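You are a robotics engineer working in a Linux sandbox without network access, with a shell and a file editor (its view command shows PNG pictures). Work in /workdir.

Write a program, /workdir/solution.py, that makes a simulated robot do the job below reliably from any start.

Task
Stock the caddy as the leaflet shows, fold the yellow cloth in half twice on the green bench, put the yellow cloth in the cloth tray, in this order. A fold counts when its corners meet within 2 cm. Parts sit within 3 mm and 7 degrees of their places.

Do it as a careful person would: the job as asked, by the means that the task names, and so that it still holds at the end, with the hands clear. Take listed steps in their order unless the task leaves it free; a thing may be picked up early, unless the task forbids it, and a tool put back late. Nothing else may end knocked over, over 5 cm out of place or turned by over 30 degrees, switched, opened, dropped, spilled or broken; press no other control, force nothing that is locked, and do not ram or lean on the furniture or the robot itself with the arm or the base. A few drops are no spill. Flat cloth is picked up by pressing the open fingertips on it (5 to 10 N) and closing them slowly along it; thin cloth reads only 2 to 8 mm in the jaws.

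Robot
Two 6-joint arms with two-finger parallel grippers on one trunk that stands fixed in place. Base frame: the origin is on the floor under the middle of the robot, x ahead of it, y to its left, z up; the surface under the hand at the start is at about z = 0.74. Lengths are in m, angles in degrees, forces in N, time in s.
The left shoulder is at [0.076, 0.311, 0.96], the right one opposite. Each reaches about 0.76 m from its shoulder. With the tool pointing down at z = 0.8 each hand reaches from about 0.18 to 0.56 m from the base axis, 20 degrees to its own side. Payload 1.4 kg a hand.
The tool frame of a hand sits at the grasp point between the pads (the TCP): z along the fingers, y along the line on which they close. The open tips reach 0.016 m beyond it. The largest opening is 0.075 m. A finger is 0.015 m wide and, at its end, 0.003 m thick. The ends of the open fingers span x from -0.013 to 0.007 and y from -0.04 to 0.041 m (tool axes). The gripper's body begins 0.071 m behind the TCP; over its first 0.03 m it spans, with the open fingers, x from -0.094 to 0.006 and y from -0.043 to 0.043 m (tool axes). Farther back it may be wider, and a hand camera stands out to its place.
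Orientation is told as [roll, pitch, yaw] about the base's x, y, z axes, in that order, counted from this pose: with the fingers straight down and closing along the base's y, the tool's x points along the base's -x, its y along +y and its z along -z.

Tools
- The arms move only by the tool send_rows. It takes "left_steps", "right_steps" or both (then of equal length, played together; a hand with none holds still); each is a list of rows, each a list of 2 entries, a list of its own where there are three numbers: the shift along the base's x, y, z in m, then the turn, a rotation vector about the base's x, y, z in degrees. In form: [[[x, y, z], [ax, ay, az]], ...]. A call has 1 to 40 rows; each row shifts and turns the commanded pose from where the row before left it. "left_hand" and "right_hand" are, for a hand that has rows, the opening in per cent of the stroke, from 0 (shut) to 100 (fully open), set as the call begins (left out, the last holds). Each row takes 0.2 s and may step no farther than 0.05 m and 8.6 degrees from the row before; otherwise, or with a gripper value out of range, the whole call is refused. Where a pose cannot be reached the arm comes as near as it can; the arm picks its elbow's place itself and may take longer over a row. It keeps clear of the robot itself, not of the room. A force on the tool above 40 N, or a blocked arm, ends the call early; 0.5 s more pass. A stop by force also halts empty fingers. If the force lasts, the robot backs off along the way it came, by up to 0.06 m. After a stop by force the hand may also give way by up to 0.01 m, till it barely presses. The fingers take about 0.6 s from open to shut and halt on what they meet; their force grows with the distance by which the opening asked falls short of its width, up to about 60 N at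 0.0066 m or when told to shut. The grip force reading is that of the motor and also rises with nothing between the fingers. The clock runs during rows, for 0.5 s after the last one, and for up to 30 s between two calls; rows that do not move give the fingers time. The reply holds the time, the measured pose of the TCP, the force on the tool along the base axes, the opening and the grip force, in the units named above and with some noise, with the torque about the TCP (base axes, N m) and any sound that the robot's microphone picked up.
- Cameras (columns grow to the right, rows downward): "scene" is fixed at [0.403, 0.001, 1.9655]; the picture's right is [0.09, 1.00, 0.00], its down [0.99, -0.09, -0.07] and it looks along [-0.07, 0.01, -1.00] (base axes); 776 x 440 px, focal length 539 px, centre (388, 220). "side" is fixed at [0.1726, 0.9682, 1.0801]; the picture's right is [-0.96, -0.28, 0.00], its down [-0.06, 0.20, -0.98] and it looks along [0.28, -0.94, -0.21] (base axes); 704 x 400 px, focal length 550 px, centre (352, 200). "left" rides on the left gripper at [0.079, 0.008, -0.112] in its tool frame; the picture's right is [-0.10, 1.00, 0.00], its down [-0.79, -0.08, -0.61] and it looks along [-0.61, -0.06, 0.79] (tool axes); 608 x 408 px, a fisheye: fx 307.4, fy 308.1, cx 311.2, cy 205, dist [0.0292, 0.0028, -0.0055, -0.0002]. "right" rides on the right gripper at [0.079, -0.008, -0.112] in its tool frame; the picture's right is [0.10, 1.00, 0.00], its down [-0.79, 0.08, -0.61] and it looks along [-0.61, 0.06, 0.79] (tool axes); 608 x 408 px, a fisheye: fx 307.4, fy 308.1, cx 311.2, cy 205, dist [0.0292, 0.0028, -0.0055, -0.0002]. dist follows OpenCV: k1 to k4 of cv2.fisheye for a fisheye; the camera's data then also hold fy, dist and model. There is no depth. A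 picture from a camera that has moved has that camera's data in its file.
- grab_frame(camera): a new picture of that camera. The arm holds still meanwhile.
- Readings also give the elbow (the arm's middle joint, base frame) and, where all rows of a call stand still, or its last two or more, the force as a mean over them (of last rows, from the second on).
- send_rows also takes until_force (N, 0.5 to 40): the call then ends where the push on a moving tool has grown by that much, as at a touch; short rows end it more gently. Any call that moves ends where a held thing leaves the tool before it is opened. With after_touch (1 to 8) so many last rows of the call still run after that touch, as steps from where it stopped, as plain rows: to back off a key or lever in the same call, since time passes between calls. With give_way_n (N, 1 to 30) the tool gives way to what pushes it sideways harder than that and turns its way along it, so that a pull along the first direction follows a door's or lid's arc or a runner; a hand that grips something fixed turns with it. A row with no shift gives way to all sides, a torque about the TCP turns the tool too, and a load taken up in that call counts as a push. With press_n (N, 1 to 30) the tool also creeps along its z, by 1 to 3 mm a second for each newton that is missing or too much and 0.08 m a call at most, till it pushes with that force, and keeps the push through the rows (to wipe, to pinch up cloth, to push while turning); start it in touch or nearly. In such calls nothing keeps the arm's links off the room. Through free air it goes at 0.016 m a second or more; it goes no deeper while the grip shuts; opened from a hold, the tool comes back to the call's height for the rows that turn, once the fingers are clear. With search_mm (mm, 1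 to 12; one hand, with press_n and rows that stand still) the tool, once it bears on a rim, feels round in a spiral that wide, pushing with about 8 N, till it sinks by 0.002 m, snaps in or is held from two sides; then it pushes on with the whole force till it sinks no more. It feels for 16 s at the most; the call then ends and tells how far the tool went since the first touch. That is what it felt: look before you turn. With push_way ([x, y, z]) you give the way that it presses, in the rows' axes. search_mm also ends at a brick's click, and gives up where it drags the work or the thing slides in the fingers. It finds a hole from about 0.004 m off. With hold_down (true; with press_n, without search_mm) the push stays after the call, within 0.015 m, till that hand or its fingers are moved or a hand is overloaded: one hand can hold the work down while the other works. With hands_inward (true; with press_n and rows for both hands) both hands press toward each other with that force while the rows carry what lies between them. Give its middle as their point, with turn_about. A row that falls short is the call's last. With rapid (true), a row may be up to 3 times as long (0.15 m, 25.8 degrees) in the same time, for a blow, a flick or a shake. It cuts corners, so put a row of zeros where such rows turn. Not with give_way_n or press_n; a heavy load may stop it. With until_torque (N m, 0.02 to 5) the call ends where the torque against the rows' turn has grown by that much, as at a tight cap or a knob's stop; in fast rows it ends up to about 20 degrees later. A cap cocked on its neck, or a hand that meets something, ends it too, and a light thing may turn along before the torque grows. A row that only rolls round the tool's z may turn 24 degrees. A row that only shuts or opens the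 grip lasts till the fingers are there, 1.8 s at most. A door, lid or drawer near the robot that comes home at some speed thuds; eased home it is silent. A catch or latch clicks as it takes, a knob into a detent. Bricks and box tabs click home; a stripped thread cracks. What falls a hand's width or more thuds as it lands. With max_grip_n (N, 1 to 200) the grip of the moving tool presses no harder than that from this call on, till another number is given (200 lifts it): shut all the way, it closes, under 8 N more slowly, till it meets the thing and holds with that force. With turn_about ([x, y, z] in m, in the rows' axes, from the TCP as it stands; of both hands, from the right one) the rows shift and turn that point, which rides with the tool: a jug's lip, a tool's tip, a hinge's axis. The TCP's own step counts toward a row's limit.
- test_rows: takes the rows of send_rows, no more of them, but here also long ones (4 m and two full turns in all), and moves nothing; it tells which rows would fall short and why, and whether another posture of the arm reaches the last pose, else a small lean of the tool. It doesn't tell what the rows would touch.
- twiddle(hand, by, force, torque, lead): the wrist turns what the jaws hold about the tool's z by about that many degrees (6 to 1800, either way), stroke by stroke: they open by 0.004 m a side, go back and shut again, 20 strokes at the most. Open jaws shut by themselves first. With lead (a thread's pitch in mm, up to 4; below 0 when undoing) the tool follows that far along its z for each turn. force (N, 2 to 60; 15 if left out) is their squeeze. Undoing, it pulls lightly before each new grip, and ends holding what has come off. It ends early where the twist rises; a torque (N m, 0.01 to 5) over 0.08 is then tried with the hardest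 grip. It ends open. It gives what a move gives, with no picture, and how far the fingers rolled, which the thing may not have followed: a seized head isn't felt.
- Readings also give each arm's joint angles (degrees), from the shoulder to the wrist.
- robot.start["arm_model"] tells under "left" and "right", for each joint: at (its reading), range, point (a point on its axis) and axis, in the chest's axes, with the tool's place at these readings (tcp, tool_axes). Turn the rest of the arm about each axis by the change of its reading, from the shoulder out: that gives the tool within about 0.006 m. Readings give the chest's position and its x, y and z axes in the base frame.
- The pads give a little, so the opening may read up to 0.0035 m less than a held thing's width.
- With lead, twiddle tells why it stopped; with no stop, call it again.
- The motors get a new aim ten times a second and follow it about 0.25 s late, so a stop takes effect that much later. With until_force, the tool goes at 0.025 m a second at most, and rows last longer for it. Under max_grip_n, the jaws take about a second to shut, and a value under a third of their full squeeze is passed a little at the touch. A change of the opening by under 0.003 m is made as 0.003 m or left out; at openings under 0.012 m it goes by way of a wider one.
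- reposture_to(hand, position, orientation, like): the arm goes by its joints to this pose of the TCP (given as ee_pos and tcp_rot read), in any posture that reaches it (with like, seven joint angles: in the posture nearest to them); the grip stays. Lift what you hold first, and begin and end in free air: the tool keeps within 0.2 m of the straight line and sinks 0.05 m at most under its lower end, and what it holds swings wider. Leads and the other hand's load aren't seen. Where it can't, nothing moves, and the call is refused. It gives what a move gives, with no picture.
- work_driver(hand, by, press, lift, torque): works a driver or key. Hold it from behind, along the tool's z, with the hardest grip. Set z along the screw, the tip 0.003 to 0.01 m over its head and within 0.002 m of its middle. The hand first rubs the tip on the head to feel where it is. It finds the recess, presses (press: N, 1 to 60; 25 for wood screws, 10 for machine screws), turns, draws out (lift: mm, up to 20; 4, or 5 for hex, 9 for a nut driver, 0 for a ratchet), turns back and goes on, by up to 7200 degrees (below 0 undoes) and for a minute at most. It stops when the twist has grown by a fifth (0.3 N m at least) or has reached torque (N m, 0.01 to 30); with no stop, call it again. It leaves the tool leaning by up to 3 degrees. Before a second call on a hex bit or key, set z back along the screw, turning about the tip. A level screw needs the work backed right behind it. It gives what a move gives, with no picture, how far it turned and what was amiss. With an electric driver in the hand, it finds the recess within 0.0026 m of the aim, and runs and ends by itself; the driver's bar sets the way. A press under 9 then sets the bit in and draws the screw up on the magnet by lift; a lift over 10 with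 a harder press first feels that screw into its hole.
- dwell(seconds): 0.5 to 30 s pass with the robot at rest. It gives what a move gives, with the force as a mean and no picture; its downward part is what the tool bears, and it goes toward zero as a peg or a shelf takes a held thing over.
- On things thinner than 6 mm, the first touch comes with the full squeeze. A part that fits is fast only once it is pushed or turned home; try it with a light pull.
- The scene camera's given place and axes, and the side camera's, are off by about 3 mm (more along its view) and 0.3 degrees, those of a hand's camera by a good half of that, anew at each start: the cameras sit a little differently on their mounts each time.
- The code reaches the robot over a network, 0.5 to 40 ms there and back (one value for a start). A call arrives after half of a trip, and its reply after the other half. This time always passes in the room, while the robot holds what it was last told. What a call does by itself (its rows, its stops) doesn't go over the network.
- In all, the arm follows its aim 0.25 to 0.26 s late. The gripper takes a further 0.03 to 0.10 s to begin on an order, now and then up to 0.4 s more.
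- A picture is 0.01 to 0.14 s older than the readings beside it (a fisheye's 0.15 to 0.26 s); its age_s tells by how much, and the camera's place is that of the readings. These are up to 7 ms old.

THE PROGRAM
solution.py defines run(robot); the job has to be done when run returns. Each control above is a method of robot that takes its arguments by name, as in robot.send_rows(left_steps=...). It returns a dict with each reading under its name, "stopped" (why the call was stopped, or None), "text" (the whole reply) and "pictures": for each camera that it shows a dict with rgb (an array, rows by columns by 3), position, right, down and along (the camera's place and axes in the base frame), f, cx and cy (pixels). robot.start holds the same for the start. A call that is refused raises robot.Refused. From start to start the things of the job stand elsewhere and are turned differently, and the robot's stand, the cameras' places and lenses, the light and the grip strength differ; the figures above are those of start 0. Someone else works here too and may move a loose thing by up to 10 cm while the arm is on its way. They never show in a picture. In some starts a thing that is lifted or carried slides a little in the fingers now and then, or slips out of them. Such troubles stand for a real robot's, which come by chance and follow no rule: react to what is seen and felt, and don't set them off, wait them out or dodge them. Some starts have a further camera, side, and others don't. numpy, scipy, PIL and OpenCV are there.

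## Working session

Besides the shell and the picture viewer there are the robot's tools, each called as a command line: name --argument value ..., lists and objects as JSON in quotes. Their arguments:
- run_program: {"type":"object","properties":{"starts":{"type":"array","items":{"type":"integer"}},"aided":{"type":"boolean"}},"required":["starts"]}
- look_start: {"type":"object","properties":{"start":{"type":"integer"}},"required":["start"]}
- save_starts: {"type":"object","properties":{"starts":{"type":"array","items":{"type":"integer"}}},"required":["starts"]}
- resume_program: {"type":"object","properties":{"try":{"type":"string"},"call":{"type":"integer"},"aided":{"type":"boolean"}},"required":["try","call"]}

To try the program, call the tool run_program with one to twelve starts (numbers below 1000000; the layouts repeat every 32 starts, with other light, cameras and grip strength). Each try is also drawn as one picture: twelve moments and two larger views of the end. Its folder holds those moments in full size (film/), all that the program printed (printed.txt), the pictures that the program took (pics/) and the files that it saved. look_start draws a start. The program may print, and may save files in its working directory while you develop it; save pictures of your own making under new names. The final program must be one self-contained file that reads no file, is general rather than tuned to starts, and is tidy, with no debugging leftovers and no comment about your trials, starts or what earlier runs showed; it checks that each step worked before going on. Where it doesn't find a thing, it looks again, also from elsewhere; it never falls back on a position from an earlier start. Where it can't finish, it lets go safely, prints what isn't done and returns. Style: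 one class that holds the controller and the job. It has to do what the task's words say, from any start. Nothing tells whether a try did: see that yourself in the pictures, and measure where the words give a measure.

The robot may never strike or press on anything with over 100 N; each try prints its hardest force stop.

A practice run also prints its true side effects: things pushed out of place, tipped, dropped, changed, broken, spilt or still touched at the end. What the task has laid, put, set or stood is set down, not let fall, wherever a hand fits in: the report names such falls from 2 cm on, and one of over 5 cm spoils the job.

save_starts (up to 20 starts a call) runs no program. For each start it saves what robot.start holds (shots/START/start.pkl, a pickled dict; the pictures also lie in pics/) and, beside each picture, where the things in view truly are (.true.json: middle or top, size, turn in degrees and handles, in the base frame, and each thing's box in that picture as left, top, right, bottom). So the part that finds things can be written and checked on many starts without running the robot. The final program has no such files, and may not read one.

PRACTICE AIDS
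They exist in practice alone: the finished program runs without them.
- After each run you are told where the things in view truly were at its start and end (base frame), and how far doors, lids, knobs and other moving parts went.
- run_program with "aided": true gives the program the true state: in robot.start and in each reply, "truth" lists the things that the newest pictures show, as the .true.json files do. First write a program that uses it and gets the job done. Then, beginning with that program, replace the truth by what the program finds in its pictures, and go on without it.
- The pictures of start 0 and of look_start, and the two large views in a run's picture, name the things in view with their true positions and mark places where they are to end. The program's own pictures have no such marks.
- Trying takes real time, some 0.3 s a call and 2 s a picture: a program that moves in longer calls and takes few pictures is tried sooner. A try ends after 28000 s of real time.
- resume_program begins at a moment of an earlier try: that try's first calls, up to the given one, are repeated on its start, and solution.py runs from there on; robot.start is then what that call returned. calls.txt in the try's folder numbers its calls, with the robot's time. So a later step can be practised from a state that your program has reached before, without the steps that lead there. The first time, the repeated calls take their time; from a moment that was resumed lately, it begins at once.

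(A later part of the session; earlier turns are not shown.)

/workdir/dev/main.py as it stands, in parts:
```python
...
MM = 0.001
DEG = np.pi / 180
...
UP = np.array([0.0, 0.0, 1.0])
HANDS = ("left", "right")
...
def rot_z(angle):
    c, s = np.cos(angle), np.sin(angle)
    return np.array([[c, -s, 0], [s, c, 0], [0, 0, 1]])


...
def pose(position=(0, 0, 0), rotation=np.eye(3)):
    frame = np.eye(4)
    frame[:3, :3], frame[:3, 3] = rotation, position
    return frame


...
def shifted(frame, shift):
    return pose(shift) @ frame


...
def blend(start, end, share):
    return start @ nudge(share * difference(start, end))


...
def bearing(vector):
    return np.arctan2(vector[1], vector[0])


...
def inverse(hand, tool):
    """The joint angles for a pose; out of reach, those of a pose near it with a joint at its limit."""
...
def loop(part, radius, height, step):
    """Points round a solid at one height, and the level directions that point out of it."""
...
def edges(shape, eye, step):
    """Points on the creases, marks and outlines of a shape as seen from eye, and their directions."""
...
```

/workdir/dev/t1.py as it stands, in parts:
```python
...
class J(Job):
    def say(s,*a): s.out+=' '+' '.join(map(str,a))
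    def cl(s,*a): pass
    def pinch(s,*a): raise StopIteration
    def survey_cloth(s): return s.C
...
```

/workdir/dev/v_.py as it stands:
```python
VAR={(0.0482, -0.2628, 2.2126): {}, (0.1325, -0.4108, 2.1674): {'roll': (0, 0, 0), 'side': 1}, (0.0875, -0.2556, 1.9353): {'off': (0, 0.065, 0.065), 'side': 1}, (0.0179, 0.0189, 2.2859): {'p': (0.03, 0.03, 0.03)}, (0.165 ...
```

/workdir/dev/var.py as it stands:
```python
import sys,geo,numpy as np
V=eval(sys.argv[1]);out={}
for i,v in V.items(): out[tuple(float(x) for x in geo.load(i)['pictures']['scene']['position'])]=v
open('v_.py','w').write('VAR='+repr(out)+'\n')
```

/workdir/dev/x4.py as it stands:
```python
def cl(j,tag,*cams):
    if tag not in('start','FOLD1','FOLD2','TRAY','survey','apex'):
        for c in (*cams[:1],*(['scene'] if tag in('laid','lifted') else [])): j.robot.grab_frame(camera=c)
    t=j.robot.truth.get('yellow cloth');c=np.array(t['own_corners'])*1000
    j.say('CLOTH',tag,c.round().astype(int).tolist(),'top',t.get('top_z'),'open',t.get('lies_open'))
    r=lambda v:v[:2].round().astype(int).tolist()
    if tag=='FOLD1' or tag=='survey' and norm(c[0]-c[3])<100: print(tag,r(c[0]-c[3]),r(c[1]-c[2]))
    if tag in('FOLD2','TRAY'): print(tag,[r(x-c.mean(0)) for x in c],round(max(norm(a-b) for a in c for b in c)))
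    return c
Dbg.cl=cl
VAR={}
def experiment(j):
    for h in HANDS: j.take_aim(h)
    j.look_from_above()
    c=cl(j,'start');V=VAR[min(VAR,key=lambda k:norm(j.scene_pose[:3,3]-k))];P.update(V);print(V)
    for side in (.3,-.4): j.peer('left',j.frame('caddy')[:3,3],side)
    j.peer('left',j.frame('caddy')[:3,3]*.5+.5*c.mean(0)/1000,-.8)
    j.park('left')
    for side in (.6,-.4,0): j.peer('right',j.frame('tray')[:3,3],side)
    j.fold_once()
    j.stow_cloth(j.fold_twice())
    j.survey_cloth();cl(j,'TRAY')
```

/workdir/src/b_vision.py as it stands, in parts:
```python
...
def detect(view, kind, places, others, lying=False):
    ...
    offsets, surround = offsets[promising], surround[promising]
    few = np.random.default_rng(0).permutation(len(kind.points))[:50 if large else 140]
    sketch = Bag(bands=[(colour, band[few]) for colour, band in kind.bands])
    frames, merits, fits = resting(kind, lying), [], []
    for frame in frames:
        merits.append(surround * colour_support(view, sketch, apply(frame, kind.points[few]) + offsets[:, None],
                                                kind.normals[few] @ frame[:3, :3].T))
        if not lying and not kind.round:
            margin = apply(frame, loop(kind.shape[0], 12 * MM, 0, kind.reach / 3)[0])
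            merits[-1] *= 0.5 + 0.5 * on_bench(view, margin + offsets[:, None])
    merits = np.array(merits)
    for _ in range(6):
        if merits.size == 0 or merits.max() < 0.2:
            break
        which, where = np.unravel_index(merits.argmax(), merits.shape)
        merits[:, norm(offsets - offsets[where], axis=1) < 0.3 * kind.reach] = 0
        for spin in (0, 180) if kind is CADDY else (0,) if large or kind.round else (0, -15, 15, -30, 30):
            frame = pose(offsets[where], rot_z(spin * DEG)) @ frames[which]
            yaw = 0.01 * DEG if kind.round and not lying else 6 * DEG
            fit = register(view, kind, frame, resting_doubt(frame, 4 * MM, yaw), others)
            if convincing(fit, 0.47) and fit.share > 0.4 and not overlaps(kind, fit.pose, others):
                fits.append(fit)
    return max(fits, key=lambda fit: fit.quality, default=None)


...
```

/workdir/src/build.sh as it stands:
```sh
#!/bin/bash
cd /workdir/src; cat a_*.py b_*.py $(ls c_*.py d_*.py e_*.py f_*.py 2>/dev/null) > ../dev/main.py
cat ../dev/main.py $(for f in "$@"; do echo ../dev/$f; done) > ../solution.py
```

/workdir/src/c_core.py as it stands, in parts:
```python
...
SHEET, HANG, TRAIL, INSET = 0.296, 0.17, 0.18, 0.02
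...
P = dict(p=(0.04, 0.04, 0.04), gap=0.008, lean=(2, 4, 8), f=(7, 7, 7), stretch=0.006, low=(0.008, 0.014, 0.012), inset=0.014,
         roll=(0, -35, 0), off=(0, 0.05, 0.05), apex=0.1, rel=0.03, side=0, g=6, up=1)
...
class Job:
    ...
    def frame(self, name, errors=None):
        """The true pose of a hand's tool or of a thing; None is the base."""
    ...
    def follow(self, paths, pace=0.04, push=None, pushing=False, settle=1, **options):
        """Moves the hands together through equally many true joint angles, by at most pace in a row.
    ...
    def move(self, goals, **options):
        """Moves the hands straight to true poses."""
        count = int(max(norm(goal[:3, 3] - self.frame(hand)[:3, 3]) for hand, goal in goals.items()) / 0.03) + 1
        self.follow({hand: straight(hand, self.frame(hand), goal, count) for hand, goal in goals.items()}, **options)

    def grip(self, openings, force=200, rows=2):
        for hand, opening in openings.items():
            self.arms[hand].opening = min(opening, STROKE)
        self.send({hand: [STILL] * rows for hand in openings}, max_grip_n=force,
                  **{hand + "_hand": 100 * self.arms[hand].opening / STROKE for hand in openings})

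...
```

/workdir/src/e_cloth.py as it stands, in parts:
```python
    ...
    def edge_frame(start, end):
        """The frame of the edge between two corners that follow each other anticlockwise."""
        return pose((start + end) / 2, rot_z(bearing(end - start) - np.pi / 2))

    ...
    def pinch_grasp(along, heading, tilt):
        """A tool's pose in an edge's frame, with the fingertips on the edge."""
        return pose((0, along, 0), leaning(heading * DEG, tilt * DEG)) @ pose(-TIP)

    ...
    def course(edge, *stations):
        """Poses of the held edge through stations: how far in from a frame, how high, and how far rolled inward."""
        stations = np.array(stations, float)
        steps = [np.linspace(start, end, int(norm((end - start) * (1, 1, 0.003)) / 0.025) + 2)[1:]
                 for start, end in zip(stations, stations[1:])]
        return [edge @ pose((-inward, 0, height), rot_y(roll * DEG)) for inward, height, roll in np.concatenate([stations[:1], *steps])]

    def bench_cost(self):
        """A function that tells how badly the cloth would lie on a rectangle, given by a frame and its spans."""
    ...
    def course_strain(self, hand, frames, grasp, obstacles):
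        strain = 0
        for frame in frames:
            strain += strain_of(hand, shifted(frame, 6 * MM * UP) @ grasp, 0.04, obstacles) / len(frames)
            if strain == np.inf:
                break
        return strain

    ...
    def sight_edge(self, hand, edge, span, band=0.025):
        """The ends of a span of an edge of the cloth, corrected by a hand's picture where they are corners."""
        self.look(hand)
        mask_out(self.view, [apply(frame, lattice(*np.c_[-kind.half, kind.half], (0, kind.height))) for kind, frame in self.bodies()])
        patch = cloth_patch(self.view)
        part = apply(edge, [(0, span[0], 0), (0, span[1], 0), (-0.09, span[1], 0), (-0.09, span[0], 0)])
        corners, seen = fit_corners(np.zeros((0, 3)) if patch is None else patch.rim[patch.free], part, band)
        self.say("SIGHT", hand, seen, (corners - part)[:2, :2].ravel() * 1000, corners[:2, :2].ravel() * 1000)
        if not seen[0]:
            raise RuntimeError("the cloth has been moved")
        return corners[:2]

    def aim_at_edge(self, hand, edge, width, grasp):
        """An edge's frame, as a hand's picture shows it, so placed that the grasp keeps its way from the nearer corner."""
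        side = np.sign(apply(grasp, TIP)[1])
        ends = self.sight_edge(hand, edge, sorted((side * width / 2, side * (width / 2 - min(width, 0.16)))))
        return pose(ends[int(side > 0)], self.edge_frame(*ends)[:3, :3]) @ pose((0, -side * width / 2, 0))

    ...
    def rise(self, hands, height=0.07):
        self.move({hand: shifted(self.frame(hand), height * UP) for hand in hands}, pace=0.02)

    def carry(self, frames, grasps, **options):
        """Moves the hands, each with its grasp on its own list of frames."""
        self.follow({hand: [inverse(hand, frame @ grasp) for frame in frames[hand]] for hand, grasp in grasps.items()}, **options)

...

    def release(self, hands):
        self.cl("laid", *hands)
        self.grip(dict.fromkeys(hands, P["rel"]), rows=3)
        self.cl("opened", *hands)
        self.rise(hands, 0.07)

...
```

```bash
cd /workdir/src; cp e_cloth.py ../dev/e_cloth_z.txt; python - <<'E'
import re
s=open('e_cloth.py').read()
i=s.index('    def release(self, hands):')
s=s[:i]+'''    def release(self, frames, grasps, stage):
        """Opens the fingers, and strokes the edge flat as they draw off it."""
        self.cl("laid", *grasps)
        self.grip(dict.fromkeys(grasps, P["rel"][stage]), rows=3)
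        self.cl("opened", *grasps)
        out, up = P["sweep"][stage]
        self.move({hand: shifted(self.frame(hand), out * frames[hand][:3, 0] + up * UP) for hand in grasps}, pace=0.012)
        self.cl("swept", *grasps)
        self.rise(grasps)

    @staticmethod
    def fold_stations(stage):
        roll, depth, low = P["roll"][stage], P["p"][stage] + P["d"][stage], P["low"][stage]
        return [[(0.185, 0.115, 0), (0.16, 0.105, 0.3 * roll), (0.13, 0.095, 0.5 * roll)],
                [(0.13, 0.095, 0.5 * roll), (depth + 0.045, 0.055, 0.8 * roll)],
                [(depth + 0.045, 0.055, 0.8 * roll), (depth + 0.012, low + 0.012, roll), (depth, low, roll)]]

    def fold_strain(self, hand, edge, end, grasp, stage, obstacles):
        stations = self.fold_stations(stage)
        frames = [frame @ ABOUT for frame in self.course(end, stations[2][-1], stations[1][0], stations[0][0])[::4]]
        return self.course_strain(hand, [edge, *frames], grasp, obstacles)

    def fold(self, edge, end, width, grasps, stage):
        """Turns an edge over onto the opposite one, which is first drawn to the frame end."""
        edges, (over, *down) = self.pinch(edge, width, grasps, stage), self.fold_stations(stage)
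        grasps = {hand: shifted(grasp, (0, np.sign(grasp[1, 3]) * P["stretch"] * (len(grasps) - 1), 0)) for hand, grasp in grasps.items()}
        edge = blend(edges[min(edges)], edges[max(edges)], 0.5)
        lift = self.course(edge, (0.015, 0.015, 0), (0.035, 0.06, 0))
        over = [frame @ ABOUT for frame in self.course(end, *over)]
        count = int(norm((over[0] - lift[-1])[:3, 3]) / 0.025) + 2
        self.carry(dict.fromkeys(grasps, lift + [blend(lift[-1], over[0], k / count) for k in range(1, count)] + over), grasps, pace=0.015)
        self.cl("lifted", *grasps)
        ends, grasps = dict.fromkeys(grasps, end), {hand: ABOUT @ grasp for hand, grasp in grasps.items()}
        for stations, band in zip(down, (0.04, 0.02)):
            ends = {hand: self.aim_at_edge(hand, ends[hand], width, grasp, band) for hand, grasp in grasps.items()}
            self.cl("apex")
            self.carry({hand: self.course(ends[hand], *stations)[1:] for hand in grasps}, grasps, pace=0.015)
        self.release(ends, grasps, stage)

    def fold_once(self):
        corners, cost, obstacles = self.survey_cloth(), self.bench_cost(), self.obstacles()
        edge, best = self.edge_frame(corners[3], corners[0]), Bag(strain=np.inf)
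        ends = []
        for drag, aside, share in itertools.product(np.arange(0, 0.3, 0.02), np.arange(-0.08, 0.09, 0.02), (0, 0.5, 1)):
            end = edge @ ABOUT @ pose((SHEET - drag, aside * min(drag / 0.15, 1), 0))
            end = end @ pose(rotation=rot_z(-share * min(drag / 0.15, 1) * bearing(end[:, 0])))
            ends.append((cost(end, (-0.17, 0.01), (-SHEET / 2, SHEET / 2)) + (norm(end[:2, 3] - (0.44, -0.04)) / 0.08) ** 2
                         + (bearing(end[:, 0]) / 0.25) ** 2 + (aside / 0.08) ** 2 + share ** 2 / 2, end))
        for strain, end in sorted(ends, key=lambda option: option[0])[:25]:
            grasps = {}
            for hand, side in zip(HANDS, (-1, 1)):
                if strain < best.strain:
                    options = [self.pinch_grasp(side * (SHEET / 2 - P["inset"]), -side * 90, tilt) for tilt in (12, 20, 28)]
                    strains = [k / 2 + self.fold_strain(hand, edge, end, grasp, 0, obstacles) for k, grasp in enumerate(options)]
                    strain, grasps[hand] = strain + min(strains), options[np.argmin(strains)]
            if strain < best.strain:
                best = Bag(strain=strain, end=end, grasps=grasps)
        if best.strain == np.inf:
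            raise RuntimeError("there is no room to fold the cloth")
        self.say("PLAN1", best.strain, best.end[:3, 3] * 1000, bearing(best.end[:, 0]) // DEG, [int(np.arccos(-g[2, 2]) / DEG) for g in best.grasps.values()])
        self.fold(edge, best.end, SHEET, best.grasps, 0)

    def fold_twice(self):
        corners, obstacles, best = self.survey_cloth(), self.obstacles(), Bag(strain=np.inf)
        self.cl("FOLD1")
        for k, hand, tilt in itertools.product((0, 2), HANDS, (0, 10, 20, 30)):
            edge, end = self.edge_frame(*corners[k:k + 2]), self.edge_frame(*corners[2 - k:4 - k])
            width, side = norm(corners[k] - corners[k + 1]), 1 - k
            grasp = self.pinch_grasp(side * (width / 2 - P["off"][1]), side * 90, tilt)
            strain = self.fold_strain(hand, edge, end, grasp, 1, obstacles) + (tilt / 20) ** 2 + (k == 0) + (hand == "left")
            if strain < best.strain:
                best = Bag(strain=strain, edge=edge, end=end, hand=hand, grasp=grasp, width=width, k=k, tilt=tilt)
        if best.strain == np.inf:
            raise RuntimeError("there is no room to fold the cloth")
        self.say("PLAN2", best.strain, best.hand, best.k, best.tilt)
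        self.fold(best.edge, best.end, best.width, {best.hand: best.grasp}, 1)
        return 2 - best.k

    def stow_cloth(self, k):
        corners, obstacles = self.survey_cloth(), self.obstacles()
        self.cl("FOLD2")
        depth, best = P["p"][2], Bag(strain=np.inf)
        free = 0.15 - depth
        first = [(0, 0.015, 0), (0.04, free + 0.06, 0)]
        second = [(0.165, free + 0.055, 0), (0.165, free + 0.015, 0), (depth, P["low"][2], P["roll"][2])]
        edge, width, side = self.edge_frame(*corners[k:k + 2]), norm(corners[k] - corners[k + 1]), 1 - k
        for quarter, heading, tilt in itertools.product(range(4), (90, -90), (0, 10, 20, 30)):
            end = self.frame("tray") @ pose(4 * MM * UP, rot_z(quarter * np.pi / 2)) @ pose((0.075, 0, 0))
            grasp = self.pinch_grasp(side * (width / 2 - P["off"][2]), heading, tilt)
            frames = self.course(edge, *first)[::5] + self.course(end, *second)[::-4]
            strain = self.course_strain("right", frames, grasp, obstacles) + (tilt / 20) ** 2
            if strain < best.strain:
                best = Bag(strain=strain, end=end, grasp=grasp, quarter=quarter, heading=heading, tilt=tilt)
        if best.strain == np.inf:
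            raise RuntimeError("there is no way to the tray")
        self.say("PLAN3", best.strain, best.quarter, best.heading, best.tilt)
        grasps = {"right": best.grasp}
        lift, down = self.course(self.pinch(edge, width, grasps, 2)["right"], *first), self.course(best.end, *second)
        self.carry({"right": lift}, grasps, pace=0.015)
        self.cl("lifted", "right")
        self.follow({"right": list(np.linspace(*(inverse("right", frame @ best.grasp) for frame in (lift[-1], down[0])), 12)[1:])}, pace=0.025, settle=3)
        self.carry({"right": down}, grasps, pace=0.015)
        self.release({"right": best.end}, grasps, 2)
'''
s=s.replace('def aim_at_edge(self, hand, edge, width, grasp):','def aim_at_edge(self, hand, edge, width, grasp, band=0.025):').replace('min(width, 0.16)))))','min(width, 0.16)))), band)')
s=s.replace('self.say("SIGHT", hand, seen,','self.say("SIGHT", hand, np.array(seen) * 1,')
open('e_cloth.py','w').write(s)
s=open('c_core.py').read()
s=re.sub(r'SHEET, HANG, TRAIL, INSET = .*\n','SHEET = 0.296\nABOUT = pose(rotation=rot_z(np.pi))\n',s)
s=re.sub(r'P = dict\(.*\n.*\n','''P = dict(p=(0.035, 0.04, 0.04), gap=0.008, lean=(2, 4, 8), f=(7, 7, 7), stretch=0.004, low=(0.01, 0.014, 0.012), inset=0.014, d=(0, -0.004),
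         roll=(15, 35, 0), off=(0, 0.065, 0.045), rel=(0.03, 0.03, 0.03), sweep=((0.05, 0.012), (0.05, 0.012), (0, 0.01)), g=6)
''',s)
open('c_core.py','w').write(s)
s=open('b_vision.py').read()
s=s.replace("else (0,) if large or kind.round else","else (0,) if kind.round else").replace("loop(kind.shape[0], 12 * MM, 0,","loop(kind.shape[0], 16 * MM, 0,")
open('b_vision.py','w').write(s)
E
./build.sh dbg.py x4.py v_.py; cd ../dev; cat t1.py
```

```text
from main import *;import geo,time,sys,main
np.set_printoptions(precision=0,suppress=True,linewidth=200)
class R: pass
class J(Job):
    def say(s,*a): s.out+=' '+' '.join(map(str,a))
    def cl(s,*a): pass
    def pinch(s,*a): raise StopIteration
    def survey_cloth(s): return s.C
def one(i):
    r=R();r.start=geo.load(i);j=J(r);T=geo.truth(i);j.out=str(i);j.overview=None
    for n,t in(('caddy','caddy'),('tray','cloth tray')):
        o=T[t];m=o.get('centre',o.get('top'));j.enter(n,None,pose((m[0],m[1],TABLE),rot_z(o['yaw']*DEG)),np.eye(6)*1e-6)
    for n in ITEMS: j.enter(n,'caddy',j.socket(n),np.eye(6)*1e-6)
    v=view_of(r.start['pictures']['scene'],j.tone['scene']);j.leaflet=find_leaflet(v,j.bodies())
    b=T['green bench'];b=np.array(b.get('top',b.get('centre'))[:2])
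    main.room_map=lambda *a:(lambda p:(np.array([.395,.605])-abs(p[...,:2]-b)).min(-1))
    j.C=np.array(T['yellow cloth']['own_corners'])[[1,2,3,0]];j.C[:,2]=TABLE
    try:
        try: j.fold_once()
        except StopIteration as e: e1=e.__traceback__.tb_next.tb_frame.f_locals['best'].end
        j.C=apply(e1,[(0,.148,0),(-.15,.148,0),(-.15,-.148,0),(0,-.148,0)])
        try: j.fold_twice()
        except StopIteration as e: k=e.__traceback__.tb_next.tb_frame.f_locals['best'].k
        j.C=apply(e1,[(0,.148,0),(-.15,.148,0),(-.15,0,0),(0,0,0)] if k==2 else [(0,0,0),(-.15,0,0),(-.15,-.148,0),(0,-.148,0)])
        for P['side'] in (0,1):
            try: j.stow_cloth(k)
            except StopIteration as e: j.say('stow %.1f'%e.__traceback__.tb_next.tb_frame.f_locals['best'].strain)
            except RuntimeError as e: j.say('NOSTOW')
    except RuntimeError as e: j.say(e)
    return j.out
import re
for i in range(32): print(re.sub(r'(\.\d)\d+|np.float64',r'\1',one(i)))
```

```bash
cd /workdir/dev; python - <<'E'
s=open('t1.py').read()
a=s.index("        for P['side']");b=s.index("    except RuntimeError as e: j.say(e)")
s=s[:a]+"""        try: j.stow_cloth(2-k)
        except StopIteration as e: pass
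"""+s[b:]
s=s.replace("j.out=str(i)","j.out=str(i)").replace("    main.room_map","    j.out+=' edge %d'%(1000*b[0]-395)\n    main.room_map")
s=s.replace("[(0,.148,0),(-.15,.148,0),(-.15,-.148,0),(0,-.148,0)]","[(-.145,-.148,0),(0,-.148,0),(0,.148,0),(-.145,.148,0)]")
s=s.replace("[(0,.148,0),(-.15,.148,0),(-.15,0,0),(0,0,0)] if k==2 else [(0,0,0),(-.15,0,0),(-.15,-.148,0),(0,-.148,0)]","[(-.145,-.148,0),(0,-.148,0),(0,0,0),(-.145,0,0)] if k==2 else [(-.145,0,0),(0,0,0),(0,.148,0),(-.145,.148,0)]")
open('t1.py','w').write(s)
E
time python t1.py
```

```text
0 edge 185 PLAN1 2.3 [423. -93. 740.] 3.0 [11, 11] PLAN2 0.3 right 2 0 PLAN3 0.6 3 90 0
1 edge 235 PLAN1 1.9 [429.  14. 740.] -2.0 [11, 11] PLAN2 2.7 right 2 30 PLAN3 1.2 2 90 20
2 edge 235 PLAN1 2.3 [412.  36. 740.] -2.0 [11, 11] PLAN2 2.7 left 0 10 there is no way to the tray
3 edge 285 PLAN1 2.3 [459.  11. 740.] -1.0 [11, 11] PLAN2 2.8 right 2 30 PLAN3 4.8 2 90 30
4 edge 185 PLAN1 1.8 [418. -32. 740.] 7.0 [11, 11] PLAN2 0.5 right 2 10 PLAN3 1.1 2 90 20
5 edge 285 PLAN1 3.2 [472. -79. 740.] 0.0 [11, 11] PLAN2 0.5 right 2 10 there is no way to the tray
6 edge 235 PLAN1 2.6 [419. -90. 740.] -4.0 [11, 11] PLAN2 0.3 right 2 0 PLAN3 0.5 2 90 10
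7 edge 235 PLAN1 1.7 [438.   1. 740.] 4.0 [11, 11] PLAN2 1.3 right 2 20 PLAN3 0.4 2 90 10
8 edge 185 PLAN1 2.2 [404. -95. 740.] -1.0 [11, 11] PLAN2 0.2 right 2 0 PLAN3 0.4 2 90 0
9 edge 235 PLAN1 2.1 [448.   1. 740.] -1.0 [11, 11] PLAN2 2.9 right 2 30 PLAN3 2.1 2 90 10
10 edge 335 PLAN1 4.1 [511. -60. 740.] -1.0 [27, 11] PLAN2 1.4 right 2 20 PLAN3 2.4 2 90 30
11 edge 185 there is no room to fold the cloth
12 edge 235 PLAN1 1.5 [436. -36. 740.] -4.0 [11, 11] PLAN2 1.4 right 2 20 PLAN3 0.4 2 90 10
13 edge 185 PLAN1 2.2 [429. -83. 740.] 0.0 [11, 11] PLAN2 0.3 right 2 0 PLAN3 0.4 2 90 10
14 edge 235 PLAN1 1.6 [413. -75. 740.] -1.0 [11, 11] PLAN2 0.3 right 2 0 PLAN3 1.1 2 90 20
15 edge 235 PLAN1 1.7 [425. -68. 740.] -5.0 [11, 11] PLAN2 0.5 right 2 10 PLAN3 2.7 2 90 30
16 edge 235 PLAN1 2.6 [436. -86. 740.] 3.0 [11, 11] PLAN2 0.3 right 2 0 there is no way to the tray
17 edge 235 PLAN1 2.5 [435. -84. 740.] 3.0 [11, 11] PLAN2 0.5 right 2 10 PLAN3 0.5 2 90 10
18 edge 235 PLAN1 1.5 [423. -33. 740.] 5.0 [11, 11] PLAN2 0.5 right 2 10 PLAN3 0.5 2 90 10
19 edge 335 PLAN1 4.3 [509. -27. 740.] 0.0 [19, 11] PLAN2 2.7 right 2 30 PLAN3 2.4 3 90 20
20 edge 285 PLAN1 1.7 [462. -37. 740.] 1.0 [11, 11] PLAN2 1.3 right 2 20 PLAN3 0.9 2 90 10
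21 edge 335 PLAN1 4.3 [505. -20. 740.] 0.0 [19, 11] PLAN2 2.6 right 2 30 PLAN3 3.0 3 90 30
22 edge 235 PLAN1 2.0 [435. -63. 740.] -7.0 [11, 11] PLAN2 0.6 right 2 10 PLAN3 0.6 2 90 10
23 edge 285 PLAN1 2.4 [460. -67. 740.] -1.0 [11, 11] PLAN2 0.5 right 2 10 PLAN3 1.0 3 90 0
24 edge 285 PLAN1 1.8 [468. -12. 740.] -3.0 [11, 11] PLAN2 2.7 right 2 30 PLAN3 0.7 2 90 10
25 edge 185 PLAN1 2.2 [408.  14. 740.] -6.0 [11, 11] PLAN2 2.8 left 0 10 there is no way to the tray
26 edge 235 PLAN1 1.8 [434. -62. 740.] 4.0 [11, 11] PLAN2 0.4 right 2 0 PLAN3 0.4 2 90 10
27 edge 185 PLAN1 2.8 [379. -89. 740.] -1.0 [11, 11] PLAN2 0.3 right 2 0 PLAN3 0.5 2 90 0
28 edge 235 PLAN1 1.8 [409. -79. 740.] -1.0 [11, 11] PLAN2 0.5 right 2 10 PLAN3 0.7 3 90 0
29 edge 235 PLAN1 1.6 [431. -43. 740.] 4.0 [11, 11] PLAN2 0.5 right 2 10 PLAN3 1.2 2 90 20
30 edge 235 PLAN1 1.7 [434. -58. 740.] 4.0 [11, 11] PLAN2 0.4 right 2 0 PLAN3 2.4 2 90 30
31 edge 185 PLAN1 3.0 [417.  61. 740.] 4.0 [11, 11] PLAN2 6.1 left 0 30 there is no way to the tray
real	0m11.323s
user	0m11.336s
sys	0m0.200s
```

```bash
cd /workdir/dev; python var.py "{7:{},39:dict(roll=(0,20,0)),29:dict(roll=(30,45,0),low=(.014,.018,.012)),61:dict(p=(.025,.03,.03)),3:dict(rel=(.05,.05,.03),low=(.012,.02,.012),sweep=((.03,.02),(.03,.02),(0,.01))),35:dict(rel=(.015,.02,.03),sweep=((.06,.005),(.06,.005),(0,.01))),26:dict(off=(0,.075,.03),p=(.04,.05,.05)),58:dict(off=(0,.045,.06)),10:dict(roll=(0,35,0),sweep=((.035,.012),(.05,.012),(0,.01))),42:dict(roll=(-10,35,0),sweep=((.04,.008),(.07,.02),(.03,.01))),19:dict(roll=(0,25,0),rel=(.075,.06,.05),sweep=((0,.01),(.03,.02),(0,.01))),51:dict(roll=(0,35,0),p=(.03,.035,.035))}"; sed -i "s/tag not in('start','FOLD1','FOLD2','TRAY','survey','apex')/tag not in('start','FOLD1','FOLD2','TRAY','survey','apex','pressed')/;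 s/if tag in('laid','lifted')/if tag in('laid',)/" x4.py; cd ../src; ./build.sh dbg.py x4.py v_.py
```

```text
(no output)
```

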